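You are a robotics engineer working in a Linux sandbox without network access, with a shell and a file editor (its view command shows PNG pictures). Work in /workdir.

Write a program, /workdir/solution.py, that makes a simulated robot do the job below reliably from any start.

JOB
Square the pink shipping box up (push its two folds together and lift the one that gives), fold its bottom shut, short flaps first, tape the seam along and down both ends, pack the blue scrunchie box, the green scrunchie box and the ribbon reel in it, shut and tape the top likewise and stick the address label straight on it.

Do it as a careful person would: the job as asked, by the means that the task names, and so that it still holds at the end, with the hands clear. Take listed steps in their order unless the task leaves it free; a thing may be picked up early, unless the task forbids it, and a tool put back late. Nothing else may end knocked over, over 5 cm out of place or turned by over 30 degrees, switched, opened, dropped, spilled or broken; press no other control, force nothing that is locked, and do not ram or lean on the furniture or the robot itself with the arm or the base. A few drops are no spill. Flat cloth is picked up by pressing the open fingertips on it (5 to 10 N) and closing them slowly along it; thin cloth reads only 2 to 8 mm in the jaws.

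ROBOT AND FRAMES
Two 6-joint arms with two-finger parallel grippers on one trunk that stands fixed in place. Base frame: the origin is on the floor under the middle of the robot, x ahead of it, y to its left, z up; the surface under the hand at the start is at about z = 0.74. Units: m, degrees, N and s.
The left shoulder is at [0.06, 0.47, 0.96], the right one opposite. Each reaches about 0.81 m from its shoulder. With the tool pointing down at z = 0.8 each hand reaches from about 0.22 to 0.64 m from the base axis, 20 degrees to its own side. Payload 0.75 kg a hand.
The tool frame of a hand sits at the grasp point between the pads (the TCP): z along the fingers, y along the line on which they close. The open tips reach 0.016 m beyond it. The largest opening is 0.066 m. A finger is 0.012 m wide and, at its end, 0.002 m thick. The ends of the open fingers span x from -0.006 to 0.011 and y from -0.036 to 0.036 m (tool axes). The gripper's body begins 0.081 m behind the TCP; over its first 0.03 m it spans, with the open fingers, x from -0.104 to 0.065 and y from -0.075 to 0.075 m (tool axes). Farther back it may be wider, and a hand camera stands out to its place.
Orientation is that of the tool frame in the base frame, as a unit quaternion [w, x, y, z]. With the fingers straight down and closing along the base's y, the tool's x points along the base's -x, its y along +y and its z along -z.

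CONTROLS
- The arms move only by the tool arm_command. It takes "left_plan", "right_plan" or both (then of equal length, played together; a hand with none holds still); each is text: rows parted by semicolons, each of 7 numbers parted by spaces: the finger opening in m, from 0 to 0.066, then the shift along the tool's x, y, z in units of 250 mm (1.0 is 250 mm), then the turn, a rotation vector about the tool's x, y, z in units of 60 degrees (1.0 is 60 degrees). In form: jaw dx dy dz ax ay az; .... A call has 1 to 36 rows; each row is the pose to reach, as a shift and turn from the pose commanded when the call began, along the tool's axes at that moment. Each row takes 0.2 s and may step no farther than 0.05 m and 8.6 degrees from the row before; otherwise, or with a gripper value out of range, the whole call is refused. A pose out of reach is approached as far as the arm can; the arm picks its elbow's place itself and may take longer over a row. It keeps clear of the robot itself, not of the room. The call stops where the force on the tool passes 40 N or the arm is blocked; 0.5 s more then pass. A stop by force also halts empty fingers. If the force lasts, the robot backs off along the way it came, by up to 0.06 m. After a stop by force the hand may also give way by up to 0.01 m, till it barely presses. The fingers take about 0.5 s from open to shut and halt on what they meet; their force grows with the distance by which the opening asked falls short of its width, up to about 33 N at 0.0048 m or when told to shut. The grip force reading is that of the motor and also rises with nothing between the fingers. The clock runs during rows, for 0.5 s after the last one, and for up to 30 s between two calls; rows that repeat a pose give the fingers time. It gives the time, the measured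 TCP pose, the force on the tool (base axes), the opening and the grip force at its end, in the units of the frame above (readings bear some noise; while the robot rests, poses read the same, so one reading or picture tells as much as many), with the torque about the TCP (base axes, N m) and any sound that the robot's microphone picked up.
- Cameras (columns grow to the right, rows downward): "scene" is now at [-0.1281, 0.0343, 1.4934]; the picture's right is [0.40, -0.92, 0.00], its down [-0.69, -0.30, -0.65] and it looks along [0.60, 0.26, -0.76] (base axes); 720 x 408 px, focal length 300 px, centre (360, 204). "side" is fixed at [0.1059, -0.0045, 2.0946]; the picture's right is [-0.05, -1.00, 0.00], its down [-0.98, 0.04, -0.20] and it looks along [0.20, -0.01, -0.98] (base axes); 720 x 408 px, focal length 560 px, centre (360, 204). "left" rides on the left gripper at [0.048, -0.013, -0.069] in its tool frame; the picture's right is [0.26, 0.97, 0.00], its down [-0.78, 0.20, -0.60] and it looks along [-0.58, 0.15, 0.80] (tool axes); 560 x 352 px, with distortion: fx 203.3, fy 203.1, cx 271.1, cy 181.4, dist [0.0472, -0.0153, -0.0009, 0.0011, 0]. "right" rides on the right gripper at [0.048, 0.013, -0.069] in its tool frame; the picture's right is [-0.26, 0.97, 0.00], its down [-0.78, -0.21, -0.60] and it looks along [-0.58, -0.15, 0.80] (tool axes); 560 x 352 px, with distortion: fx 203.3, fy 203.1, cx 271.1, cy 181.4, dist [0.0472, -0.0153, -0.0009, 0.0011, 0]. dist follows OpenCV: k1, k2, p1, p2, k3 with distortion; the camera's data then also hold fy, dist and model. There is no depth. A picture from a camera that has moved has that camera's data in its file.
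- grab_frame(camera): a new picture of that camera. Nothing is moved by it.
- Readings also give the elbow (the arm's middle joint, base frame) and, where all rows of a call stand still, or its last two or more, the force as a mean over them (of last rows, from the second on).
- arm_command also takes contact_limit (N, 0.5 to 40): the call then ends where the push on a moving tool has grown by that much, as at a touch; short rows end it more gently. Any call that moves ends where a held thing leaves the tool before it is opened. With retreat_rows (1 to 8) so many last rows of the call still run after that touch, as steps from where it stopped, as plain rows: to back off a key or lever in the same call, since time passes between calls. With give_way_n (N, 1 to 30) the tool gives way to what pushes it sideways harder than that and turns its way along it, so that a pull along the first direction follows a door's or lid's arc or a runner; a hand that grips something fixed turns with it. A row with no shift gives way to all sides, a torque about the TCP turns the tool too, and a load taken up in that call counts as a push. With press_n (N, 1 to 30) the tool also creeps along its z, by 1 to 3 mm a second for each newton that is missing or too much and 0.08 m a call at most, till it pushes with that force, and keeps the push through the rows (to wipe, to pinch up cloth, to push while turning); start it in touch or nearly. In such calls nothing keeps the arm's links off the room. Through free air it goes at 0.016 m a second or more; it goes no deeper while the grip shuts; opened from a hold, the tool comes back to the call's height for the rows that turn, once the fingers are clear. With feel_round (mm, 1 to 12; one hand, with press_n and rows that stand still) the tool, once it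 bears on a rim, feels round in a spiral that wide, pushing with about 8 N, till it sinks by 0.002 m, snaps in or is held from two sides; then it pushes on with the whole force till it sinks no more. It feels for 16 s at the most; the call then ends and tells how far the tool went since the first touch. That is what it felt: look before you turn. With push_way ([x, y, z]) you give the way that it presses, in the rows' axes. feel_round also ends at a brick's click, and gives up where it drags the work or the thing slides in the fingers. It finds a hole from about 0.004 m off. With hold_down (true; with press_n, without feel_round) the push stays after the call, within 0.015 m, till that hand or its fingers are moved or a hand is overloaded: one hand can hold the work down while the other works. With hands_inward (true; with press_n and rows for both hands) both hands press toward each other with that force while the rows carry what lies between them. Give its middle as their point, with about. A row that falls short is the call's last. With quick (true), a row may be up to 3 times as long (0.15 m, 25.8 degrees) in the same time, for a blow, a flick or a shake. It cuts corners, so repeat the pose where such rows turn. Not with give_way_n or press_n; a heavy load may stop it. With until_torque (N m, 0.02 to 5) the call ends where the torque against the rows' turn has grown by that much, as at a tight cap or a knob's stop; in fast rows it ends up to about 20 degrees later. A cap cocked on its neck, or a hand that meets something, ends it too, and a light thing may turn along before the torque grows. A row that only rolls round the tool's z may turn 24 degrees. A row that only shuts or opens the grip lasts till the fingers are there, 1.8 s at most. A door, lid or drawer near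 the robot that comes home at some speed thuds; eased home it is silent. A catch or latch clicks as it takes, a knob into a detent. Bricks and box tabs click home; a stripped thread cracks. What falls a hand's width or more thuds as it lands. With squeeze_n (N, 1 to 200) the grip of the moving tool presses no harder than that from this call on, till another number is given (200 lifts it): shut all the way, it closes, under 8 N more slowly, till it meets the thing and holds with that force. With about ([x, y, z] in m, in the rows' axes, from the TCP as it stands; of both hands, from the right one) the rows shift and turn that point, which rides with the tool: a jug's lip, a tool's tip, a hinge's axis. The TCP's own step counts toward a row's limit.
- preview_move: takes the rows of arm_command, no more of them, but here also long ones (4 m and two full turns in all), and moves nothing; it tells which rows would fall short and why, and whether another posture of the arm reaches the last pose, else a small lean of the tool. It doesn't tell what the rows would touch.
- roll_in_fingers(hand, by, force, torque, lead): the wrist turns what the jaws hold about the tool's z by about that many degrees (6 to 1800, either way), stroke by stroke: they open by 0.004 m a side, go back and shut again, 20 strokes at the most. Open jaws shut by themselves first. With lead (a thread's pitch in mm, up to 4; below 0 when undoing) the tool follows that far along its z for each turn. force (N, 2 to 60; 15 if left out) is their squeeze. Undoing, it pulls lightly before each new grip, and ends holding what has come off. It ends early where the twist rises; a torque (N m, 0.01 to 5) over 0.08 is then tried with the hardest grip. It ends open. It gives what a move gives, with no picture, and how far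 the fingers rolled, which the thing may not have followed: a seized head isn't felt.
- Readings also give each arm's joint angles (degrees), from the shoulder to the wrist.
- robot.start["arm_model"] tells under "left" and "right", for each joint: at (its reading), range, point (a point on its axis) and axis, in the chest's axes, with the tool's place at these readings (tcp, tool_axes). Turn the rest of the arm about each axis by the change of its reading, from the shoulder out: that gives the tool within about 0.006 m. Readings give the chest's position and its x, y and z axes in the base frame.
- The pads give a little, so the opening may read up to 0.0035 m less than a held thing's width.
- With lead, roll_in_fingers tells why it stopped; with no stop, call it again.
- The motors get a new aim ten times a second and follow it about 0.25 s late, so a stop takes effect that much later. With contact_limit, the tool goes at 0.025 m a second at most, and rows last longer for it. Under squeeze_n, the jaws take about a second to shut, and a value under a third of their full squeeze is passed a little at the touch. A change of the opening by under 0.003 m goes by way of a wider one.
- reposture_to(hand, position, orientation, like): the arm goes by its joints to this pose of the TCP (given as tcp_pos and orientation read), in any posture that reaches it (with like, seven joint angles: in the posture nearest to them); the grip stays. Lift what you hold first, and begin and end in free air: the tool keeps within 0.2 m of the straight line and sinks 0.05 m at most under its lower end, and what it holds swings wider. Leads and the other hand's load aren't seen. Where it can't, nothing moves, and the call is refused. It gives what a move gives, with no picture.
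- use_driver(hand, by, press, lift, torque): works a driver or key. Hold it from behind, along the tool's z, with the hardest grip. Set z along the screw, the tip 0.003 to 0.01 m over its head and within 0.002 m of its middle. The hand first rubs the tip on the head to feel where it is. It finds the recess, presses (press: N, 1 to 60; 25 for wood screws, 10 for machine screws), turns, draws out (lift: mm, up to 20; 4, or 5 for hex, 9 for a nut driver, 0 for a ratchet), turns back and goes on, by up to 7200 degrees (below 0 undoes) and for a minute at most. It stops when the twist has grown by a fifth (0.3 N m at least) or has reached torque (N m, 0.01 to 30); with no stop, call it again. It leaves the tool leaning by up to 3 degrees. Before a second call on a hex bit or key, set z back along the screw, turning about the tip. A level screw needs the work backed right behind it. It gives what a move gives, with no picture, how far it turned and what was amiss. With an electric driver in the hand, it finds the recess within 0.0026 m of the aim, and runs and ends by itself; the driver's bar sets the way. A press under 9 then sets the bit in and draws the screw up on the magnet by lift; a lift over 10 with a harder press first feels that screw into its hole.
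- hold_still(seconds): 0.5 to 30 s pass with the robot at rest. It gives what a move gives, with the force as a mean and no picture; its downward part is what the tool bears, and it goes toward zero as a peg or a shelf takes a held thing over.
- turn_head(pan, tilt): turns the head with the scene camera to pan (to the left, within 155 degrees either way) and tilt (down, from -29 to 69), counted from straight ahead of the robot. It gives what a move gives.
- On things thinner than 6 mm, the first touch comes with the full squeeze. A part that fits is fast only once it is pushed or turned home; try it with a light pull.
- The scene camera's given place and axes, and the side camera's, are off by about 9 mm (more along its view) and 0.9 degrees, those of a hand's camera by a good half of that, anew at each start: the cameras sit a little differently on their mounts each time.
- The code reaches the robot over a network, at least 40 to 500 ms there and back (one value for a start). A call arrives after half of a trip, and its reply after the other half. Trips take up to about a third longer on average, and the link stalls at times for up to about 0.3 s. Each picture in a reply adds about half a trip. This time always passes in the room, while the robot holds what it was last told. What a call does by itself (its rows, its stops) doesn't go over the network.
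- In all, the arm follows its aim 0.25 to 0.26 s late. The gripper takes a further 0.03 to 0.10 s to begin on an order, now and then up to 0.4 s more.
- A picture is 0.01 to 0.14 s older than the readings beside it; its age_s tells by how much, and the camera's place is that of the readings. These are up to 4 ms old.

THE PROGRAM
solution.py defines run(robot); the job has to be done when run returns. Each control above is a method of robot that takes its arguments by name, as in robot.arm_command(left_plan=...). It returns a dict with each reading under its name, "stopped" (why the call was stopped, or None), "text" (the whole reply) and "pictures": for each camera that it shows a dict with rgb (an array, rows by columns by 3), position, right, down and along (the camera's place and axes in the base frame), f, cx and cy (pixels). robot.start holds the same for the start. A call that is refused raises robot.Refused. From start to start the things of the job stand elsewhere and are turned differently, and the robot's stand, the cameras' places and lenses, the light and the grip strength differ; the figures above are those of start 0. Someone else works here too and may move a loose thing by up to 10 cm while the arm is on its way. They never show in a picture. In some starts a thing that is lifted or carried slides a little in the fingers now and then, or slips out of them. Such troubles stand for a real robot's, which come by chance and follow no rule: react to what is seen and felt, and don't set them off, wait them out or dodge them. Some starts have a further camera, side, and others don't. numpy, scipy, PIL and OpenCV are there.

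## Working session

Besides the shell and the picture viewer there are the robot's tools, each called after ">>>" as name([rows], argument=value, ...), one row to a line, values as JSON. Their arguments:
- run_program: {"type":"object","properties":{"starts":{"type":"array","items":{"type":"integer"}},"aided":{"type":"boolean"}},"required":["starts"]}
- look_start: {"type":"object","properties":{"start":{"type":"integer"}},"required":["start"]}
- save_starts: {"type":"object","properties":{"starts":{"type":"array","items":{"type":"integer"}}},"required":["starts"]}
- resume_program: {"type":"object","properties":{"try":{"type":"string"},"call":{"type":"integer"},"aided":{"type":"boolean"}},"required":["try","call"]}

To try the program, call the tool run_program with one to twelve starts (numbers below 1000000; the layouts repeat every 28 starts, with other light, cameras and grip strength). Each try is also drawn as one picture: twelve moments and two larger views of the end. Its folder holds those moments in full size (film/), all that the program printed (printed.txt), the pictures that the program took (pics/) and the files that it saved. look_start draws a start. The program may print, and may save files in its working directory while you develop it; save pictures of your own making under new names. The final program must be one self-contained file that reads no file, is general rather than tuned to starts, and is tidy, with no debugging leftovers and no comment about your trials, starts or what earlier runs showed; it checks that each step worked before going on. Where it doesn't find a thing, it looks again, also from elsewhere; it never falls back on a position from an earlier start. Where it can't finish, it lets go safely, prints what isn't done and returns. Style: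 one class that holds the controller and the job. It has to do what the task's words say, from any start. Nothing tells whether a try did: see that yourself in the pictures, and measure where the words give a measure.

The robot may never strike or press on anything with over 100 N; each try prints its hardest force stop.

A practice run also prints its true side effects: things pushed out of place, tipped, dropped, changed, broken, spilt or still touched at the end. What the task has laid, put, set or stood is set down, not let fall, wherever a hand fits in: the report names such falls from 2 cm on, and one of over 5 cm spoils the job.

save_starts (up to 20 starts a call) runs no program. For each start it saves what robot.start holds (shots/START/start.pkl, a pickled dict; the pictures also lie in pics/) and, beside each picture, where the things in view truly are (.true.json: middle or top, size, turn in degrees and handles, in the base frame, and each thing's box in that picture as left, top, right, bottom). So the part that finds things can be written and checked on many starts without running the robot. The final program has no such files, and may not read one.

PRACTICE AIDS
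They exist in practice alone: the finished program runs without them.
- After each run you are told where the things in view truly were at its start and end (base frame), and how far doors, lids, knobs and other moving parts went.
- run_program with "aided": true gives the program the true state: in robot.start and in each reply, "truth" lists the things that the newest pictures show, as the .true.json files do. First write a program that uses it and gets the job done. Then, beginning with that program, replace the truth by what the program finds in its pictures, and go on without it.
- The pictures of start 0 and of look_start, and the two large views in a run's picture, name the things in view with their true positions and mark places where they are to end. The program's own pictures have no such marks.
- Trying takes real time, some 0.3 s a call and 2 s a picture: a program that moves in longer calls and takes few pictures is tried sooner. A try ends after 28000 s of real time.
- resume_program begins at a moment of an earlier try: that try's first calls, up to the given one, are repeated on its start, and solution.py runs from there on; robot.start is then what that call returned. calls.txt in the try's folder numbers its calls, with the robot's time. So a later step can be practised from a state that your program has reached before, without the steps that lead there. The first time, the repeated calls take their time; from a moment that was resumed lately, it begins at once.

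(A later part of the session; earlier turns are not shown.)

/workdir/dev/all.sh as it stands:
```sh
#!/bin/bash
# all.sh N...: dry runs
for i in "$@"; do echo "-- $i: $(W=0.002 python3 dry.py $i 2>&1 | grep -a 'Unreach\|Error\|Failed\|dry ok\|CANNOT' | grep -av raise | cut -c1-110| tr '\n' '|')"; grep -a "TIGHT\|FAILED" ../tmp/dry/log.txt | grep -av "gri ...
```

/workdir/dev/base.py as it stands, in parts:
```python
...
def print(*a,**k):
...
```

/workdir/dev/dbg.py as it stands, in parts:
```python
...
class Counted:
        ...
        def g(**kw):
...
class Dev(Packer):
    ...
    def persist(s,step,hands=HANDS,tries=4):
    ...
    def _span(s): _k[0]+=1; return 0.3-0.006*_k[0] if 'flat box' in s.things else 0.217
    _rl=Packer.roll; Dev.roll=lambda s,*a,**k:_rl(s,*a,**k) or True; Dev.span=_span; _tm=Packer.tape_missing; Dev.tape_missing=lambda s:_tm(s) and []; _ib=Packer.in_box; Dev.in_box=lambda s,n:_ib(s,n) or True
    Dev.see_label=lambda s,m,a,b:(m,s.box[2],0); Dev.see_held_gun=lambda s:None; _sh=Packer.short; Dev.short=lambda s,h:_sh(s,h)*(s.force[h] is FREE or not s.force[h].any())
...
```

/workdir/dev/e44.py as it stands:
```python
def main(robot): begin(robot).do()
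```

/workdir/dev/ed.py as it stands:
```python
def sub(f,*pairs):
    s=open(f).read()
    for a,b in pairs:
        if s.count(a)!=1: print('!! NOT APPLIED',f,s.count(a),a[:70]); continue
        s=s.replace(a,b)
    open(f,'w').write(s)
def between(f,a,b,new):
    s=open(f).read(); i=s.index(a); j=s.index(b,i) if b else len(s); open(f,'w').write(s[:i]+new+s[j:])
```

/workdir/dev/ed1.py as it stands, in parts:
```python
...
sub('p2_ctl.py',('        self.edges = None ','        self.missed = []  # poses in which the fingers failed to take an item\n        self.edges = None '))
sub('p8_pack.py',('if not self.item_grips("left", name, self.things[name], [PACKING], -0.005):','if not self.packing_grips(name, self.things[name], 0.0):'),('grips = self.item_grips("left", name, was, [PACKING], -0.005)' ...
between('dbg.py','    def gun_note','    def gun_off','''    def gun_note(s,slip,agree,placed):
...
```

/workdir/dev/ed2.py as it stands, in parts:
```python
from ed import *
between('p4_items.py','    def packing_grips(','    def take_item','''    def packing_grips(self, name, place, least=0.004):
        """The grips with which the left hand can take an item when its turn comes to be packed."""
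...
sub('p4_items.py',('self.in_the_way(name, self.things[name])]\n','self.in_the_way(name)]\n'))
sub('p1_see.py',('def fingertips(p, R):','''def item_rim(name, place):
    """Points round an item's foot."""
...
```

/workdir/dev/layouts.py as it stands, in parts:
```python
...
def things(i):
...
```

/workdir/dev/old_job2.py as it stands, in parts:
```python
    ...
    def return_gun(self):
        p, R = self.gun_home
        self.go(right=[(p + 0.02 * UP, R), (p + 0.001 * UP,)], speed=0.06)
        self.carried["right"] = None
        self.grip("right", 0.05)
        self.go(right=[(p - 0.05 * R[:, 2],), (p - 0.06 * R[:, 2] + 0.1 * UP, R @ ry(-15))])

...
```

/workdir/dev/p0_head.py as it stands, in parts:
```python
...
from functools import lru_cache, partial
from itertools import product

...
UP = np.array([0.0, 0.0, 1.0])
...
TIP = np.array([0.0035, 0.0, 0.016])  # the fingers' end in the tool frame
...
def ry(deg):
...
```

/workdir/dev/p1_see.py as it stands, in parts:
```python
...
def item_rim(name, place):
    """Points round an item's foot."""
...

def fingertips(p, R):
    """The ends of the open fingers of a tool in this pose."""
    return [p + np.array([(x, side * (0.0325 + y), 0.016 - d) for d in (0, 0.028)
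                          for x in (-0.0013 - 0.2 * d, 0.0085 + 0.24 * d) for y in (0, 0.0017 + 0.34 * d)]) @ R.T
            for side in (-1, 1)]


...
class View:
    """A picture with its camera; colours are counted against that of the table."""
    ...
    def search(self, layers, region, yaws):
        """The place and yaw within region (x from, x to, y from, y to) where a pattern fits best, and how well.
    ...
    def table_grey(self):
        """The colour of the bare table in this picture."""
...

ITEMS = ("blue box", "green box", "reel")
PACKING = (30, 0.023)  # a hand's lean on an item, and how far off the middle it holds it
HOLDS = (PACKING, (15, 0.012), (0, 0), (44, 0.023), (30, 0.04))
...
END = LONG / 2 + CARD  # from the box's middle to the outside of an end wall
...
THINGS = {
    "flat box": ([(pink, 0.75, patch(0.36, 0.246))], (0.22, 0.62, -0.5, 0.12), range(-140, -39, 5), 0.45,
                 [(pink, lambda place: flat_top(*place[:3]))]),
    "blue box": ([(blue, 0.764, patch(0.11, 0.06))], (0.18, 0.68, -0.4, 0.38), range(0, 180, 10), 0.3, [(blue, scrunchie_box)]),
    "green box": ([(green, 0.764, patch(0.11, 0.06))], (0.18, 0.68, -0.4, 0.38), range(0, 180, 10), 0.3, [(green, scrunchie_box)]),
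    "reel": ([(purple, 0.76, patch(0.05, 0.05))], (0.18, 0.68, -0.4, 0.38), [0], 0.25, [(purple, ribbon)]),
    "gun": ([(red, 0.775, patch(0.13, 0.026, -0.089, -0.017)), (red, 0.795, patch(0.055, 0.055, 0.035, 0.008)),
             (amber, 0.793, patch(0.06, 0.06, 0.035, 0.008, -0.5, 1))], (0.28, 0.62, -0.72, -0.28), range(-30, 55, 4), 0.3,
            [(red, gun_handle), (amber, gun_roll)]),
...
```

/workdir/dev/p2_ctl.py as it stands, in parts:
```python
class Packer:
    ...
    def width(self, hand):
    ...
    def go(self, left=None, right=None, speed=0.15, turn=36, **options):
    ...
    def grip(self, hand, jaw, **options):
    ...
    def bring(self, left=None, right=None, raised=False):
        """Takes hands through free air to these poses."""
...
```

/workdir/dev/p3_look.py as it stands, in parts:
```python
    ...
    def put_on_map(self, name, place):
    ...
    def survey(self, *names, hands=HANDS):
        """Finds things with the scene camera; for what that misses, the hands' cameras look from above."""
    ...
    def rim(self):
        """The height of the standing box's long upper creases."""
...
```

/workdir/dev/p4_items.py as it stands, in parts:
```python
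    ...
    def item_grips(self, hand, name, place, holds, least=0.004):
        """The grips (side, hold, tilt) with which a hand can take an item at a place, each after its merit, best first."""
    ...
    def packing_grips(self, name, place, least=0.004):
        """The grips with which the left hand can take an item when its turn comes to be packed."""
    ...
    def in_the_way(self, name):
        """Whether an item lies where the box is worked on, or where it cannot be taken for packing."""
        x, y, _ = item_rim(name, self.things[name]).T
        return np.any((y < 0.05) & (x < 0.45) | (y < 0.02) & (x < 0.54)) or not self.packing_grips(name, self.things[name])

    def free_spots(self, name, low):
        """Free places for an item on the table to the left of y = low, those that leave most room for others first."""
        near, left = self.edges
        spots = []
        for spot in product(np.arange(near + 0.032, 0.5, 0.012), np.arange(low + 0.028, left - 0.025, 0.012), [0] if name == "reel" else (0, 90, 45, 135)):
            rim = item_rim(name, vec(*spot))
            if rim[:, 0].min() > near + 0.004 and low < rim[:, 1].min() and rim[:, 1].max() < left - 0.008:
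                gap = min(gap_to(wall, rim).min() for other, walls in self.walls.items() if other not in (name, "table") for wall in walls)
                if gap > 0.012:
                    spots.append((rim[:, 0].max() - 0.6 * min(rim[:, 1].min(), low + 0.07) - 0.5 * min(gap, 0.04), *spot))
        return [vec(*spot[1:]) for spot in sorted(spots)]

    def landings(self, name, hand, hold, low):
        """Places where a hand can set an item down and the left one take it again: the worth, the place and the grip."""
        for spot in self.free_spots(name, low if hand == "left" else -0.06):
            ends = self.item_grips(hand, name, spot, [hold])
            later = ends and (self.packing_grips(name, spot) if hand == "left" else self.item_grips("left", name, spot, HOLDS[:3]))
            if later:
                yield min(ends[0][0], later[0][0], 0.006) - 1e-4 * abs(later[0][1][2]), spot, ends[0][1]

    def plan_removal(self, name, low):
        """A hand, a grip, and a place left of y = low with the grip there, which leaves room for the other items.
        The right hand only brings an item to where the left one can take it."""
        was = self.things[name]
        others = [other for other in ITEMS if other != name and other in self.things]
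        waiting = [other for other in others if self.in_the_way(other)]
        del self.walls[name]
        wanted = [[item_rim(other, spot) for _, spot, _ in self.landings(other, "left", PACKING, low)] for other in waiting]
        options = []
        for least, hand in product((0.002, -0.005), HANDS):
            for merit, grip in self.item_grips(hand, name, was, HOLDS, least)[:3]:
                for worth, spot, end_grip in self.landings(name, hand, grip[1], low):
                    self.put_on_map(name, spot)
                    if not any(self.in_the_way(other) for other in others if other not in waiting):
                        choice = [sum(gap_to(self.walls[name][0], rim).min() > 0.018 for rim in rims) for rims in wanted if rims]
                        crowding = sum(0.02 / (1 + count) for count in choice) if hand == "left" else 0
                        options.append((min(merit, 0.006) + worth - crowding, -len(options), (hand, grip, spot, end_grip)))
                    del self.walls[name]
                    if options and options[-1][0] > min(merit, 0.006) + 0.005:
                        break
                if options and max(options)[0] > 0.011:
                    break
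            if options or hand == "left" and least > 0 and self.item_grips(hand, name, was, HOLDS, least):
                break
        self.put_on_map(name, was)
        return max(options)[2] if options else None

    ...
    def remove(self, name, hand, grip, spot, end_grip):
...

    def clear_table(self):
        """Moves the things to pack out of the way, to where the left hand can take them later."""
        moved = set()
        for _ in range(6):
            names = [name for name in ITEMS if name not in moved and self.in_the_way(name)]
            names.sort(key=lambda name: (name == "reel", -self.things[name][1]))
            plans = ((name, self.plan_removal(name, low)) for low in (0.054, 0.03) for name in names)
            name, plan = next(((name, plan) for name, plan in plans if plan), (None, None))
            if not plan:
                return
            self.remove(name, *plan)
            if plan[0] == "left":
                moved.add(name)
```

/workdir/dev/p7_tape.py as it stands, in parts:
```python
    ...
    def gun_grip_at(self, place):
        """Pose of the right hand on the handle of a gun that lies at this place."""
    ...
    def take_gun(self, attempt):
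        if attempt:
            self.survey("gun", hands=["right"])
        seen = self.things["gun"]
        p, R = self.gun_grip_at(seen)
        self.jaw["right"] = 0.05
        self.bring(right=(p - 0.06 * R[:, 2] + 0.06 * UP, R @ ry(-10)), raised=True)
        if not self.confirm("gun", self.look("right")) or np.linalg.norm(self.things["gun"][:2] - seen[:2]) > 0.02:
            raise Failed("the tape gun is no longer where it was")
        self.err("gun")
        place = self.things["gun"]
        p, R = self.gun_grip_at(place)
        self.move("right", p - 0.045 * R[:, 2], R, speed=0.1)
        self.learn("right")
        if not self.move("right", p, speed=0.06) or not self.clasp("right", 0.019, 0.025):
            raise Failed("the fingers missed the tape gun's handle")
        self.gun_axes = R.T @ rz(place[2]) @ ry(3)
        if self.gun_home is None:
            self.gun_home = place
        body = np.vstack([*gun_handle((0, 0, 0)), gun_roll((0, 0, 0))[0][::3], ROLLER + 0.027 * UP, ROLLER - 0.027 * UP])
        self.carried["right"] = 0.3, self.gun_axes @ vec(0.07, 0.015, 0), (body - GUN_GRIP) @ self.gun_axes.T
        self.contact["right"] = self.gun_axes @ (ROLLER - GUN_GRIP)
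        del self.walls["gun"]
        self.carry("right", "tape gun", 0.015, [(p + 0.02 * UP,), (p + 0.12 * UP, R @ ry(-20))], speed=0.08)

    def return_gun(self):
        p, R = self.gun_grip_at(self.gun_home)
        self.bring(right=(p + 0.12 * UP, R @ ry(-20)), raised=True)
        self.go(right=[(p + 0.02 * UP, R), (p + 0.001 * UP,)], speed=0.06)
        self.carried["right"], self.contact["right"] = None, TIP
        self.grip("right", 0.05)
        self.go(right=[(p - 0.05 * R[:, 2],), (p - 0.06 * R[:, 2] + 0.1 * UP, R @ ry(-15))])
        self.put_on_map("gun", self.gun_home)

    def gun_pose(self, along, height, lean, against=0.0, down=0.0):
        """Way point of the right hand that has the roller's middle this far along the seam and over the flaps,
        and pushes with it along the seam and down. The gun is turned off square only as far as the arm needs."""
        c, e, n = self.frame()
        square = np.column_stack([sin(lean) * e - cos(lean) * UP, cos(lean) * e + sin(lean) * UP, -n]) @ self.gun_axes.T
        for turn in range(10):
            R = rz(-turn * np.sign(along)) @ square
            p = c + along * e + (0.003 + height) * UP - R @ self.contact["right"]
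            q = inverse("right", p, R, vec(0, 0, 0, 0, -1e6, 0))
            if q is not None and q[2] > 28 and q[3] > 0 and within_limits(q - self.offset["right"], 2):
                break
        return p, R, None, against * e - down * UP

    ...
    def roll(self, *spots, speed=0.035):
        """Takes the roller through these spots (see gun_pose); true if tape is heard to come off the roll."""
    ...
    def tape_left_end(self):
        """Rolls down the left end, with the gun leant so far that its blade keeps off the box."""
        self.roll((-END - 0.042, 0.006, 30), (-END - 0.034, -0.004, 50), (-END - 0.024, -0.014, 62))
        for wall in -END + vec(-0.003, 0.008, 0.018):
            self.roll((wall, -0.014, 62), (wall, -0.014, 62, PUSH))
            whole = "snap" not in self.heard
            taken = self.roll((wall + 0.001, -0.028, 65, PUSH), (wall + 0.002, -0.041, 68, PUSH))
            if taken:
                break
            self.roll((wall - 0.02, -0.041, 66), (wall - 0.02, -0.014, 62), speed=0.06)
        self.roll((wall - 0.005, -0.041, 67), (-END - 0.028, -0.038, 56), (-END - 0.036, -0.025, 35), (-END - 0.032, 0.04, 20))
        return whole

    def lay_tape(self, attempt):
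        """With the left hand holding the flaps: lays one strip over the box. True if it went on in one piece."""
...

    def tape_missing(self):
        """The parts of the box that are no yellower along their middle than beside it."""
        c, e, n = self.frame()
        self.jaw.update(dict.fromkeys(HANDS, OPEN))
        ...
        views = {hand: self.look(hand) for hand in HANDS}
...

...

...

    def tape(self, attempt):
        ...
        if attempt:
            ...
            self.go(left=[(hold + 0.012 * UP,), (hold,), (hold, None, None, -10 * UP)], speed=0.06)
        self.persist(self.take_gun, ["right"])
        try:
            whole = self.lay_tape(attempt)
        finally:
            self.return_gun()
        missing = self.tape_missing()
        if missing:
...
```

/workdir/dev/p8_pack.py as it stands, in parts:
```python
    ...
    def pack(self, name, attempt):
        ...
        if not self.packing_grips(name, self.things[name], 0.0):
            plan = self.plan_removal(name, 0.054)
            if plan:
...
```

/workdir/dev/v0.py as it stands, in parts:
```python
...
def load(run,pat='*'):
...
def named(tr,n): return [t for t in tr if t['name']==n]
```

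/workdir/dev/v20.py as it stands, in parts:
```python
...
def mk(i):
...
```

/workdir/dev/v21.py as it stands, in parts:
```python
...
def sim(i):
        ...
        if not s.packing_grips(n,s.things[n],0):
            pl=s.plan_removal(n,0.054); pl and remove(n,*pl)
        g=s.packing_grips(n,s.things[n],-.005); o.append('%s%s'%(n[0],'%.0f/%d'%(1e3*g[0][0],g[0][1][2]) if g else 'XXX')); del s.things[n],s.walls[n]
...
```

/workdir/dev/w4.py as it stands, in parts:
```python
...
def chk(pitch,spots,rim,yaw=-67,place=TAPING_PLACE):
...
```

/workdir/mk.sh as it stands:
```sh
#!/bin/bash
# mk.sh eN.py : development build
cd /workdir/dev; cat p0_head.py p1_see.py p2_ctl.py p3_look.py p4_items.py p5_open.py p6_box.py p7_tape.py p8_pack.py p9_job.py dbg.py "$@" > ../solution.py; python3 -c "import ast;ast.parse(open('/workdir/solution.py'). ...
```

```bash
cd /workdir/dev; cat > ed3.py <<'E'
from ed import *
sub('p4_items.py',('''        x, y, _ = item_rim(name, self.things[name]).T
        return np.any((y < 0.05) & (x < 0.45) | (y < 0.02) & (x < 0.54)) or not''','''        return in_work_area(item_rim(name, self.things[name]), 0.05) or not'''),
('np.arange(low + 0.028, left - 0.025, 0.012), [0] if name == "reel" else (0, 90, 45, 135)):','np.arange(low - 0.032, left - 0.025, 0.012), yaws):'),
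('        spots = []\n','        spots, yaws = [], [0] if name == "reel" else (0, 90, 45, 135)\n'),
('and low < rim[:, 1].min() and rim[:, 1].max() < left - 0.008:','and rim[:, 1].max() < left - 0.008 and not in_work_area(rim, low):'),
('in self.landings(other, "left", PACKING, low)]','in islice(self.landings(other, "left", PACKING, low), 24)]'),
('crowding = sum(0.02 / (1 + count) for count in choice)','crowding = sum(0.02 / (1 + count)**2 for count in choice)'))
sub('p0_head.py',('import product','import islice, product'))
sub('p1_see.py',('def fingertips(p, R):','''def in_work_area(points, left):
    """Whether any of the points lies where the box is worked on; near the robot that reaches to y = left."""
    return np.any((points[:, 1] < left - 0.06 * (points[:, 0] > 0.455)) & (points[:, 0] < 0.54))


def fingertips(p, R):'''))
E
python3 ed3.py; time python3 v21.py
```

```text
0 edge 0.33 0s | b18/0 g19/0 r19/0 
1 edge 0.22 1s Lb(20) Lg(32) | b9/0 g15/0 r18/0 
2 edge 0.20 4s Lb(38) Rg(44) Lg(19) | b6/0 g13/7 r13/0 
3 edge 0.32 0s | b13/0 g17/0 r18/0 
4 edge 0.30 1s Lb(22) | b16/7 g14/7 r18/0 
5 edge 0.28 0s Lg(22) | b18/0 g9/7 r20/0 
6 edge 0.24 2s Lg(40) Lr(39) | b13/7 g14/0 r18/0 
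7 edge 0.34 2s Lb(46) Lr(19) | b12/0 g18/0 r17/0 
8 edge 0.22 2s Lb(46) Lr(24) | b14/0 g19/0 r17/0 
9 edge 0.30 0s Lr(21) | b17/0 g18/0 r17/0 
10 edge 0.27 1s Lb(20) | b17/0 g18/0 r18/0 
11 edge 0.30 2s Lb(29) Lr(29) | b8/-7 g17/0 r17/0 
12 edge 0.22 4s Lb(9) Rr(20) Lr(32) | b8/-7 g14/0 r17/0 
13 edge 0.33 1s Lg(14) | b17/0 g9/7 r18/0 
14 edge 0.31 5s Lb(20) Lg(52) | b3/0 g9/7 r18/0 
15 edge 0.24 3s Lb(67) Rr(28) Lr(28) | b7/0 g18/0 r17/0 
16 edge 0.20 2s Lg(29) Lr(31) | b6/-15 g10/0 r17/0 
17 edge 0.26 2s Lb(36) Lr(33) | b14/0 g18/0 r17/0 
18 edge 0.23 5s Lb(24) | b0/15 g18/0 Rr(-4) r17/0 ['r:0.45,-0.05']
19 edge 0.30 6s Lg(17) Lb(43) Lr(19) | b4/0 g16/0 r17/0 
20 edge 0.33 3s Lb(2) Lg(13) | b18/0 g13/7 r17/0 
21 edge 0.34 2s Lg(24) Lr(31) | b18/0 g17/0 r18/0 
22 edge 0.34 0s | b10/0 g17/0 r18/0 
23 edge 0.30 1s Lg(21) | b9/0 g16/7 r18/0 
24 edge 0.30 3s Lb(28) Lr(41) | b9/7 g18/0 r17/0 
25 edge 0.27 2s Lg(21) Lr(22) | b-2/15 g18/0 r17/0 
26 edge 0.29 1s Rg(17) Lg(19) | b17/0 g9/7 r19/0 
27 edge 0.19 1s Lg(37) | b9/7 g10/15 r19/0 
real	0m34.553s
user	1m7.411s
sys	0m0.139s
```

```bash
cd /workdir/dev; cat > v23.py <<'E'
from v20 import *
s=mk(18); s.remove=lambda name,hand,grip,spot,end:(print(name,spot),s.put_on_map(name,spot)); 
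print('before',[sp[:2] for _,sp,_ in s.landings('reel','left',PACKING,.054)][:30])
s.clear_table()
print(s.things, s.item_grips('left','reel',s.things['reel'],HOLDS,-.02)[:3])
for sp in s.free_spots('reel',.054): print(sp[:2].round(3),[round(1e3*g[0][0]) if g else None for g in (s.item_grips('left','reel',sp,[PACKING],-.02),s.item_grips('left','reel',sp,HOLDS,-.02),s.packing_grips('reel',sp,-.02))],end='; ')
for i in (25,18):
    s=mk(i); s.remove=lambda name,hand,grip,spot,end:s.put_on_map(name,spot); s.clear_table(); print('\n',i,s.packing_grips('blue box',s.things['blue box'],-.01),s.things['blue box'])
E
python3 v23.py
```

```text
before [array([0.23, 0.15]), array([0.23, 0.17]), array([0.23, 0.18]), array([0.23, 0.19]), array([0.23, 0.14]), array([0.24, 0.15]), array([0.24, 0.17]), array([0.24, 0.18]), array([0.24, 0.19]), array([0.24, 0.14]), array([0.23, 0.13]), array([0.24, 0.13]), array([0.25, 0.15]), array([0.23, 0.12]), array([0.25, 0.19]), array([0.25, 0.17]), array([0.25, 0.18]), array([0.25, 0.14]), array([0.24, 0.12]), array([0.25, 0.13]), array([0.26, 0.13])]
blue box [ 0.24  0.12 90.  ]
{'flat box': array([  0.31,  -0.25, -77.66]), 'blue box': array([ 0.24,  0.12, 90.  ]), 'green box': array([ 0.33,  0.16, 98.6 ]), 'reel': array([ 0.45, -0.05,  0.  ]), 'gun': array([ 0.43, -0.55,  8.03]), 'label': array([0.44, 0.14, 1.45])} [(np.float64(0.019368380378260105), (140, (30, 0.023), 0)), (np.float64(0.019070177612402477), (100, (30, 0.023), 0)), (np.float64(0.01892604526200795), (160, (30, 0.023), 0))]
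[0.49 0.03] [-9, -2, -19]; [0.49 0.02] [3, 3, -13]; 
 25 [(np.float64(-0.0016182119763067243), (np.float64(128.51796081131937), (30, 0.023), 15))] [  0.27   0.12 128.52]

 18 [(np.float64(0.00019460059614106844), (np.float64(90.0), (30, 0.023), 15)), (np.float64(-0.004630820604415432), (np.float64(90.0), (30, 0.023), 7)), (np.float64(-0.008125056326724847), (np.float64(90.0), (30, 0.023), 0)), (np.float64(-0.009255054627428708), (np.float64(270.0), (30, 0.023), 0)), (np.float64(-0.010839503369697587), (np.float64(270.0), (30, 0.023), -7)), (np.float64(-0.013098470443291196), (np.float64(270.0), (30, 0.023), -15))] [ 0.24  0.12 90.  ]
```

```bash
cd /workdir/dev; cat > ed4.py <<'E'
from ed import *
between('p1_see.py','def in_work_area','def fingertips','''def beside_work(points):
    """How far points keep to the left of where the box is worked on."""
    return np.min(points[:, 1] - np.interp(points[:, 0], (0.25, 0.29, 0.4, 0.46, 0.53, 0.55), (0.038, 0.056, 0.056, -0.005, -0.005, -0.3)))


''')
sub('p4_items.py',('in_work_area(item_rim(name, self.things[name]), 0.05) or','beside_work(item_rim(name, self.things[name])) < -0.005 or'),
('and not in_work_area(rim, low):','and beside_work(rim) > low:'),
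('np.arange(near + 0.032, 0.5, 0.012), np.arange(low - 0.032, left - 0.025, 0.012)','np.arange(near + 0.032, 0.5, 0.011), np.arange(left - 0.036, low, -0.011)'),
('gap > 0.012:','gap > 0.009:'),('rim).min() > 0.018','rim).min() > 0.011'),
('0.6 * min(rim[:, 1].min(), low + 0.07)','0.6 * min(rim[:, 1].min(), low + 0.12)'),
('low if hand == "left" else -0.06','low if hand == "left" else -0.11'),
('"""Free places for an item on the table to the left of y = low, those that leave most room for others first."""','"""Free places for an item, at least low beside the work; those that leave most room for others come first."""'),
('a place left of y = low with the grip there','a free place with the grip there'))
between('p4_items.py','    def clear_table',None,'''    def clear_table(self):
        """Moves the things to pack out of the way, to where the left hand can take them later; if need be, also others."""
        moved = set()
        for _ in range(7):
            names = sorted(set(ITEMS) - moved, key=lambda name: (name == "reel", -self.things[name][1]))
            waiting = [name for name in names if self.in_the_way(name)]
            tries = [*product(waiting, [0]), *product([name for name in names if name not in waiting], [0]), *product(waiting, [-0.02])]
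            plans = ((name, self.plan_removal(name, low)) for name, low in tries if waiting)
            name, plan = next(((name, plan) for name, plan in plans if plan), (None, None))
            if not plan:
                return
            self.remove(name, *plan)
            if plan[0] == "left":
                moved.add(name)
''')
sub('p8_pack.py',('self.plan_removal(name, 0.054)','self.plan_removal(name, 0)'))
sub('v21.py',('n,0.054)','n,0)'))
E
python3 ed4.py; time python3 v21.py
```

```text
0 edge 0.33 0s | b18/0 g19/0 r19/0 
1 edge 0.22 1s Lb(20) Lg(32) | b7/0 g15/0 r18/0 
2 edge 0.20 7s Lb(38) Rg(44) Lg(19) | b10/7 g13/15 r13/0 
3 edge 0.32 0s | b13/0 g17/0 r18/0 
4 edge 0.30 1s Lb(22) | b15/7 g14/7 r18/0 
5 edge 0.28 1s Lg(22) | b18/0 g9/7 r20/0 
6 edge 0.24 3s Lg(40) Lr(39) | b13/7 g12/0 r18/0 
7 edge 0.34 3s Lb(46) Lr(19) | b8/7 g18/0 r17/0 
8 edge 0.22 3s Lb(46) Lr(24) | b12/0 g19/0 r17/0 
9 edge 0.30 0s Lr(21) | b17/0 g18/0 r17/0 
10 edge 0.27 1s Lb(20) | b17/0 g18/0 r18/0 
11 edge 0.30 2s Lb(29) Lr(30) | b8/-7 g17/0 r17/0 
12 edge 0.22 4s Lb(9) Rr(20) Lr(29) | b8/0 g14/0 r17/0 
13 edge 0.33 1s Lg(14) | b17/0 g9/0 r18/0 
14 edge 0.31 7s Lb(20) Lg(52) | b5/0 g10/0 r18/0 
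15 edge 0.24 3s Lb(67) Rr(28) Lr(28) | b16/0 g18/0 r17/0 
16 edge 0.20 3s Lg(29) Lr(31) | b2/-15 g13/0 r12/-7 
17 edge 0.26 2s Lb(36) Lr(33) | b13/0 g18/0 r17/0 
18 edge 0.23 11s Lb(24) Lg(16) Lr(20) | b4/15 g8/0 r18/0 
19 edge 0.30 7s Lg(17) Lb(43) Lr(19) | b1/0 g15/0 r17/0 
20 edge 0.33 5s Lb(2) Lg(16) | b18/0 g12/7 r17/0 
21 edge 0.34 1s Lg(24) | b18/0 g15/7 r12/-7 
22 edge 0.34 0s | b10/0 g17/0 r18/0 
23 edge 0.30 0s | b17/0 g14/0 r18/0 
24 edge 0.30 4s Lb(28) Lr(42) | b8/7 g18/0 r17/0 
25 edge 0.27 4s Lg(21) Lr(22) | b1/15 g18/0 r17/0 
26 edge 0.29 2s Rg(17) Lg(19) | b17/0 g9/7 r19/0 
27 edge 0.19 1s Lg(51) | b18/0 g8/-7 r19/0 
real	0m40.263s
user	1m18.365s
sys	0m0.153s
```

```bash
cd /workdir/dev; ../mk.sh e44.py; ./all.sh 1 18 2>&1 | cut -c1-200; grep -a "TIGHT" ../tmp/dry/log.txt | cut -c1-140 | head; cat > w12.py <<'E'
from w4 import *
for rim in (.912,.838):
  for yaw in (-62,-72):
    print(rim,yaw,chk(55,[(END+0.037,0.055,10),(END+.034,-.047,10),(END-0.012,-0.047,10),(END-.005,.006,13),(0.028,.006,15),(-.06,.006,18),(-END-.04,.006,20),(-END-.042,.006,30),(-END-.034,-.004,50),(-END-.024,-.014,62),(-END-.023,-.041,66),(-END,-.041,68),(-END-.032,.04,20)],rim,yaw))
E
python3 w12.py
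```

```text
-- 1: dry ok, t 627|
-- 18: dry ok, t 622|
TIGHT left blue box -14 [0.282 0.024 0.776] ['grip', '<lambda>', 'take_item', 'remove', 'remove']
TIGHT left green box -15 [0.332 0.145 0.776] ['grip', '<lambda>', 'take_item', 'remove', 'remove']
TIGHT left reel -3 [0.448 -0.045 0.773] ['take_item', 'remove', 'remove', 'clear_table']
TIGHT left reel -17 [0.448 -0.045 0.769] ['grip', '<lambda>', 'take_item', 'remove', 'remove']
TIGHT right gun -13 [0.385 -0.577 0.766] ['grip', '<lambda>', 'take_gun']
TIGHT right platform -23 [0.385 -0.577 0.776] ['<lambda>', 'take_gun']
TIGHT right platform -27 [0.385 -0.577 0.767] ['return_gun', 'tape']
TIGHT left blue box 0 [0.254 0.101 0.771] ['take_item', 'pack']
TIGHT left blue box -21 [0.254 0.101 0.771] ['grip', '<lambda>', 'take_item', 'pack']
TIGHT left green box -17 [0.356 0.196 0.776] ['grip', '<lambda>', 'take_item', 'pack']
0.912 -62 10:t0,107,169,-41,0 10:t0,125,160,-22,10 10:t0,124,144,-26,32 13:t0,115,147,-37,24 15:t0,110,133,-48,44 18:t0,97,127,-61,54 20:t0,78,126,-71,55 30:t0,67,122,-80,49 50:t0,49,113,-93,36 62:t0,41,107,-97,28 66:t0,39,105,-98,29 68:t0,50,105,-96,33 20:t0,74,127,-75,50
0.912 -72 10:t0,110,152,-47,22 10:t0,127,137,-31,41 10:t0,124,130,-38,54 13:t0,115,135,-47,44 15:t0,106,128,-58,55 18:t0,89,126,-70,59 20:t0,64,126,-80,56 30:t0,47,122,-90,46 50:t6,30,112,-97,28 62:t9,29,106,-97,23 66:t9,26,104,-98,22 68:t6,32,104,-99,24 20:t0,60,127,-84,51
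0.838 -62 10:t0,120,165,-27,5 10:t0,134,125,-8,47 10:t0,133,111,-16,66 13:t0,127,132,-25,43 15:t0,121,121,-39,61 18:t0,108,119,-53,67 20:t0,89,122,-64,67 30:t0,78,119,-73,60 50:t0,58,113,-88,47 62:t0,47,108,-94,39 66:t0,42,106,-95,37 68:t0,52,106,-94,41 20:t0,87,124,-66,61
0.838 -72 10:t0,123,143,-35,34 10:t0,137,110,-22,72 10:t0,134,109,-29,79 13:t0,127,123,-38,61 15:t0,117,120,-50,70 18:t0,100,121,-62,71 20:t0,77,123,-73,67 30:t0,61,121,-83,58 50:t2,31,113,-96,37 62:t7,30,107,-96,31 66:t9,31,106,-95,32 68:t7,39,105,-96,34 20:t0,74,124,-75,62
```

```bash
cd /workdir/dev; cat > ed5.py <<'E'
from ed import *
sub('p7_tape.py',('(-END - 0.024, -0.014, 62))','(-END - 0.02, -0.014, 62))'),('self.roll((wall - 0.02, -0.041, 66), (wall - 0.02, -0.014, 62), speed=0.06)','self.roll((wall - 0.016, -0.041, 66), (wall - 0.016, -0.014, 62), speed=0.06)'),
('''        if attempt:
            self.survey("gun", hands=["right"])
''','''        if attempt or "gun" not in self.walls:
            self.survey("gun", hands=["right"])
'''),
('''        self.persist(self.take_gun, ["right"])
        try:
            whole = self.lay_tape(attempt)
        finally:
            self.return_gun()
''','''        whole = self.persist(lambda again: self.use_gun(attempt, again), ["right"])
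'''),
('''    def tape_missing(self):''','''    def use_gun(self, attempt, again):
        self.take_gun(again)
        try:
            return self.lay_tape(attempt)
        finally:
            self.return_gun()

    def tape_missing(self):'''))
between('p7_tape.py','    def return_gun','    def gun_pose','''    def return_gun(self):
        """Lays the gun back where it first lay, unless it has left the hand."""
        p, R = self.gun_grip_at(self.gun_home)
        self.bring(right=(p + 0.12 * UP, R @ ry(-20)), raised=True)
        if self.width("right") > 0.015:
            self.go(right=[(p + 0.02 * UP, R), (p + 0.001 * UP,)], speed=0.06)
            self.grip("right", 0.05)
            self.go(right=[(p - 0.05 * R[:, 2],), (p - 0.06 * R[:, 2] + 0.1 * UP, R @ ry(-15))])
            self.put_on_map("gun", self.gun_home)
        self.carried["right"], self.contact["right"] = None, TIP

''')
sub('p7_tape.py',('''            self.grip("right", 0.05)
''','''            self.carried["right"] = None
            self.grip("right", 0.05)
'''))
sub('p1_see.py',('(0.28, 0.62, -0.72, -0.28), range(-30, 55, 4), 0.3,','(0.26, 0.66, -0.76, -0.2), range(-180, 180, 5), 0.3,'))
E
python3 ed5.py; ../mk.sh e44.py; cat > v24.py <<'E'
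from v20 import *
import json
for i in range(28):
    s=mk(i); v=View('scene',s.robot.start['pictures']['scene']); v.grey=np.median(v.table_grey(),axis=0)
E
cat > v25.py <<'E'
from v0 import *
for k,n in ((1,None),(4,None),(7,None),(10,None),(13,None),(16,None),(5,'late')):
    V=load('083_start%d'%k,'*scene'); v=V[-1] if n else V[0]; t=time.time(); g,sc=v.search(*THINGS['gun'][:3]); tr=named(v.d['truth'],'red tape gun')
    print(k,g,'%.2f'%sc,'%.1fs'%(time.time()-t),tr and (tr[0]['centre'],tr[0]['yaw'],tr[0]['tilt']))
E
python3 v25.py; ./all.sh 19
```

```text
1 [ 0.36 -0.54 10.  ] 0.48 0.9s ([0.363, -0.55, 0.769], 13.0, 0)
4 [ 0.49 -0.48 20.  ] 0.58 0.8s ([0.484, -0.489, 0.769], 17.0, 0)
7 [ 0.38 -0.43 10.  ] 0.60 0.7s ([0.383, -0.422, 0.769], 8.0, 0)
10 [ 0.44 -0.54 10.  ] 0.62 0.7s ([0.441, -0.519, 0.769], 10.0, 0)
13 [ 0.39 -0.48 10.  ] 0.54 0.8s ([0.391, -0.469, 0.769], 10.0, 0)
16 [ 0.48 -0.59 15.  ] 0.65 0.8s ([0.473, -0.603, 0.769], 17.0, 0)
5 [   0.63   -0.52 -125.  ] 0.64 0.7s []
-- 19:     m=M(); G['run'](m); print('dry ok, t %.0f'%m.t)|KeyError: 'gun'|
```

```bash
cd /workdir/dev; python3 - <<'E'
from ed import *
sub('dbg.py',("Dev.span=_span;","Dev.span=_span; Dev.width=lambda s,h:0.019 if s.carried[h] and h=='right' else Packer.width(s,h);"))
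E
../mk.sh e44.py; ./all.sh 19 2
```

```text
-- 19: dry ok, t 628|
-- 2: dry ok, t 633|
```

>>> run_program(starts=[7,1,211,212,214,215,198,208,216,221,223,205], aided=true)

```text
start 7: the program ran to its end; ended at 826 s after 337 calls; force stops 0; side effects: none; picture: runs/085_start7/film.png
truly, at the start (base frame, m): scrunchie box middle [0.411, 0.084, 0.757], turned 122.0 degrees; pink shipping box inside top [0.255, -0.14, 0.818], turned -57.0 degrees; scrunchie box middle [0.391, 0.218, 0.757], turned 23.0 degrees; ribbon reel middle [0.492, -0.051, 0.753], turned -53.0 degrees; address label middle [0.537, 0.216, 0.816], turned -115.0 degrees; pink shipping box left wall middle [0.273, -0.091, 0.748], turned to 2.0 degrees (shut 90.0, open 0.0); pink shipping box left top flap middle [0.342, -0.046, 0.748], turned to 0.0 degrees (shut 90.0, open 0.0); pink shipping box front top flap middle [0.362, -0.069, 0.742], turned to 0.0 degrees (shut 90.0, open 0.0); pink shipping box back wall middle [0.373, -0.242, 0.751], turned to 178.0 degrees (shut 90.0, open 0.0); pink shipping box left bottom flap middle [0.205, -0.137, 0.748], turned to 0.0 degrees (shut 90.0, open 0.0); pink shipping box back top flap middle [0.445, -0.194, 0.751], turned to 0.0 degrees (shut 90.0, open 0.0); pink shipping box front bottom flap middle [0.218, -0.164, 0.742], turned to 0.0 degrees (shut 90.0, open 0.0); pink shipping box back bottom flap middle [0.301, -0.289, 0.751], turned to 0.0 degrees (shut 90.0, open 0.0); label feeder middle [0.585, 0.193, 0.777], turned -115.0 degrees; red tape gun middle [0.383, -0.422, 0.769], turned 8.0 degrees; shipping box leaflet middle [0.7, -0.174, 0.873], turned -92.0 degrees
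truly, at the end (base frame, m): pink shipping box middle [0.437, -0.148, 0.79], turned -65.0 degrees; scrunchie box middle [0.401, -0.218, 0.764], turned 29.0 degrees; pink shipping box inside top [0.367, -0.181, 0.748], turned -65.0 degrees; scrunchie box middle [0.371, -0.151, 0.764], turned 25.0 degrees; ribbon reel middle [0.395, -0.172, 0.794], turned -27.0 degrees; address label middle [0.338, -0.197, 0.84], turned -154.0 degrees; pink shipping box right top flap middle [0.397, -0.245, 0.834], turned to 89.9 degrees (shut 90.0, open 0.0); pink shipping box back top flap middle [0.333, -0.2, 0.838], turned to 90.2 degrees (shut 90.0, open 0.0); red tape gun middle [0.392, -0.426, 0.769], turned 9.0 degrees; pink shipping box right wall middle [0.414, -0.279, 0.79], turned to 88.9 degrees (shut 90.0, open 0.0); pink shipping box back wall middle [0.299, -0.217, 0.79], turned to 91.1 degrees (shut 90.0, open 0.0); pink shipping box front top flap middle [0.402, -0.165, 0.838], turned to 90.2 degrees (shut 90.0, open 0.0); pink shipping box left top flap middle [0.339, -0.12, 0.834], turned to 89.9 degrees (shut 90.0, open 0.0); yellow rag middle [0.493, 0.608, 0.863], its own corners [[0.404, 0.68, 0.863], [0.422, 0.523, 0.863], [0.578, 0.538, 0.866], [0.561, 0.694, 0.863]], 100% lying open; pink shipping box back bottom flap middle [0.333, -0.2, 0.742], turned to 90.0 degrees (shut 90.0, open 0.0); small gear middle [0.317, -0.672, 0.762], turned -90.0 degrees
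truly, parts that move: pink shipping box left wall turns from 90 (shut) to 0 (open) degrees: 2 at the start, 2 to 135 on the way, 88.9 at the end; pink shipping box left top flap turns from 90 (shut) to 0 (open) degrees: 0 at the start, -0.4 to 127.9 on the way, 89.9 at the end; pink shipping box front top flap turns from 90 (shut) to 0 (open) degrees: 0 at the start, -0.2 to 90.3 on the way, 90.2 at the end; pink shipping box back wall turns from 90 (shut) to 0 (open) degrees: 178 at the start, 45 to 178 on the way, 91.1 at the end; pink shipping box left bottom flap turns from 90 (shut) to 0 (open) degrees: 0 at the start, -0.2 to 136.7 on the way, 89.7 at the end; pink shipping box back top flap turns from 90 (shut) to 0 (open) degrees: 0 at the start, -1.9 to 90.3 on the way, 90.2 at the end; pink shipping box front bottom flap turns from 90 (shut) to 0 (open) degrees: 0 at the start, -0.5 to 90.3 on the way, 90 at the end; pink shipping box back bottom flap turns from 90 (shut) to 0 (open) degrees: 0 at the start, -10.2 to 90.3 on the way, 90 at the end

start 1: the program ran to its end; ended at 840 s after 349 calls; force stops 0; side effects: none; picture: runs/085_start1/film.png
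truly, at the start (base frame, m): pink shipping box middle [0.355, -0.207, 0.742], turned -100.0 degrees; scrunchie box middle [0.403, 0.029, 0.757], turned 100.0 degrees; pink shipping box inside top [0.314, -0.2, 0.818], turned -100.0 degrees; scrunchie box middle [0.278, 0.009, 0.757], turned 45.0 degrees; ribbon reel middle [0.313, 0.13, 0.753], turned -120.0 degrees; address label middle [0.516, 0.077, 0.816], turned -87.0 degrees; pink shipping box left wall middle [0.36, -0.177, 0.748], turned to 2.0 degrees (shut 90.0, open 0.0); pink shipping box left top flap middle [0.442, -0.192, 0.748], turned to 0.0 degrees (shut 90.0, open 0.0); pink shipping box front top flap middle [0.44, -0.222, 0.742], turned to 0.0 degrees (shut 90.0, open 0.0); pink shipping box left bottom flap middle [0.279, -0.163, 0.748], turned to 0.0 degrees (shut 90.0, open 0.0); pink shipping box front bottom flap middle [0.27, -0.192, 0.742], turned to 0.0 degrees (shut 90.0, open 0.0); pink shipping box back wall middle [0.329, -0.354, 0.751], turned to 178.0 degrees (shut 90.0, open 0.0); pink shipping box back top flap middle [0.414, -0.369, 0.751], turned to 0.0 degrees (shut 90.0, open 0.0); pink shipping box back bottom flap middle [0.244, -0.34, 0.751], turned to 0.0 degrees (shut 90.0, open 0.0); label feeder middle [0.569, 0.08, 0.777], turned -87.0 degrees; shipping box leaflet middle [0.688, -0.254, 0.873], turned -85.0 degrees
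truly, at the end (base frame, m): pink shipping box middle [0.423, -0.138, 0.79], turned -69.0 degrees; scrunchie box middle [0.382, -0.206, 0.764], turned -158.0 degrees; pink shipping box inside top [0.351, -0.165, 0.748], turned -69.0 degrees; scrunchie box middle [0.353, -0.136, 0.764], turned 21.0 degrees; ribbon reel middle [0.377, -0.159, 0.794], turned -19.0 degrees; address label middle [0.323, -0.176, 0.84], turned -159.0 degrees; pink shipping box right top flap middle [0.375, -0.231, 0.834], turned to 90.0 degrees (shut 90.0, open 0.0); yellow rag middle [0.494, 0.508, 0.863], its own corners [[0.404, 0.58, 0.863], [0.422, 0.423, 0.863], [0.578, 0.438, 0.866], [0.561, 0.594, 0.863]], 100% lying open; pink shipping box back top flap middle [0.316, -0.181, 0.838], turned to 90.3 degrees (shut 90.0, open 0.0); pink shipping box right wall middle [0.389, -0.267, 0.79], turned to 88.8 degrees (shut 90.0, open 0.0); red tape gun middle [0.363, -0.546, 0.769], turned 14.0 degrees; pink shipping box back wall middle [0.28, -0.195, 0.79], turned to 91.2 degrees (shut 90.0, open 0.0); pink shipping box front top flap middle [0.387, -0.152, 0.838], turned to 90.2 degrees (shut 90.0, open 0.0); pink shipping box left top flap middle [0.328, -0.102, 0.834], turned to 90.0 degrees (shut 90.0, open 0.0); pink shipping box back bottom flap middle [0.316, -0.181, 0.742], turned to 90.0 degrees (shut 90.0, open 0.0); desk lamp middle [0.651, 0.38, 1.088], turned -90.0 degrees
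truly, parts that move: pink shipping box left wall turns from 90 (shut) to 0 (open) degrees: 2 at the start, 2 to 135 on the way, 88.8 at the end; pink shipping box left top flap turns from 90 (shut) to 0 (open) degrees: 0 at the start, -0.7 to 126.9 on the way, 90 at the end; pink shipping box front top flap turns from 90 (shut) to 0 (open) degrees: 0 at the start, -0.5 to 90.3 on the way, 90.2 at the end; pink shipping box left bottom flap turns from 90 (shut) to 0 (open) degrees: 0 at the start, -0.4 to 136.4 on the way, 89.7 at the end; pink shipping box front bottom flap turns from 90 (shut) to 0 (open) degrees: 0 at the start, -0.4 to 90.3 on the way, 90 at the end; pink shipping box back wall turns from 90 (shut) to 0 (open) degrees: 178 at the start, 45 to 178 on the way, 91.2 at the end; pink shipping box back top flap turns from 90 (shut) to 0 (open) degrees: 0 at the start, -1.7 to 90.3 on the way, 90.3 at the end; pink shipping box back bottom flap turns from 90 (shut) to 0 (open) degrees: 0 at the start, -11.7 to 90.3 on the way, 90 at the end
Try 1: the blue box is no longer where it was.

start 211: the program ran to its end; ended at 304 s after 136 calls; force stops 0; side effects: none; picture: runs/085_start211/film.png
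truly, at the start (base frame, m): pink shipping box middle [0.486, -0.214, 0.742], turned -89.0 degrees; scrunchie box middle [0.42, 0.028, 0.757], turned -144.0 degrees; pink shipping box inside top [0.444, -0.215, 0.818], turned -89.0 degrees; scrunchie box middle [0.37, 0.162, 0.757], turned 27.0 degrees; ribbon reel middle [0.556, -0.024, 0.753], turned -27.0 degrees; address label middle [0.53, 0.12, 0.816], turned -78.0 degrees; pink shipping box back wall middle [0.489, -0.364, 0.751], turned to 178.0 degrees (shut 90.0, open 0.0); pink shipping box back bottom flap middle [0.403, -0.366, 0.751], turned to 0.0 degrees (shut 90.0, open 0.0); pink shipping box back top flap middle [0.575, -0.363, 0.751], turned to 0.0 degrees (shut 90.0, open 0.0); red tape gun middle [0.469, -0.538, 0.769], turned 8.0 degrees; pink shipping box front bottom flap middle [0.4, -0.216, 0.742], turned to 0.0 degrees (shut 90.0, open 0.0); pink shipping box left wall middle [0.486, -0.184, 0.748], turned to 2.0 degrees (shut 90.0, open 0.0); pink shipping box front top flap middle [0.573, -0.213, 0.742], turned to 0.0 degrees (shut 90.0, open 0.0); pink shipping box left bottom flap middle [0.404, -0.186, 0.748], turned to 0.0 degrees (shut 90.0, open 0.0); pink shipping box left top flap middle [0.568, -0.183, 0.748], turned to 0.0 degrees (shut 90.0, open 0.0); label feeder middle [0.582, 0.13, 0.777], turned -78.0 degrees
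truly, at the end (base frame, m): scrunchie box middle [0.427, 0.096, 0.757], turned 180.0 degrees; pink shipping box inside top [0.456, -0.101, 0.818], turned -138.0 degrees; scrunchie box middle [0.37, 0.162, 0.757], turned 27.0 degrees; ribbon reel middle [0.296, 0.203, 0.753], turned 133.0 degrees; address label middle [0.53, 0.12, 0.816], turned -78.0 degrees; pink shipping box right top flap middle [0.405, -0.314, 0.744], turned to 0.1 degrees (shut 90.0, open 0.0); pink shipping box right wall middle [0.35, -0.253, 0.744], turned to 2.0 degrees (shut 90.0, open 0.0); pink shipping box back top flap middle [0.43, -0.297, 0.751], turned to 0.0 degrees (shut 90.0, open 0.0); pink shipping box back wall middle [0.373, -0.232, 0.751], turned to 178.0 degrees (shut 90.0, open 0.0); red tape gun middle [0.469, -0.538, 0.769], turned 8.0 degrees; pink shipping box right bottom flap middle [0.295, -0.191, 0.744], turned to 0.0 degrees (shut 90.0, open 0.0); pink shipping box back bottom flap middle [0.315, -0.168, 0.751], turned to 0.0 degrees (shut 90.0, open 0.0); yellow rag middle [0.593, 0.508, 0.863], its own corners [[0.504, 0.58, 0.863], [0.522, 0.423, 0.863], [0.678, 0.438, 0.866], [0.661, 0.594, 0.863]], 100% lying open
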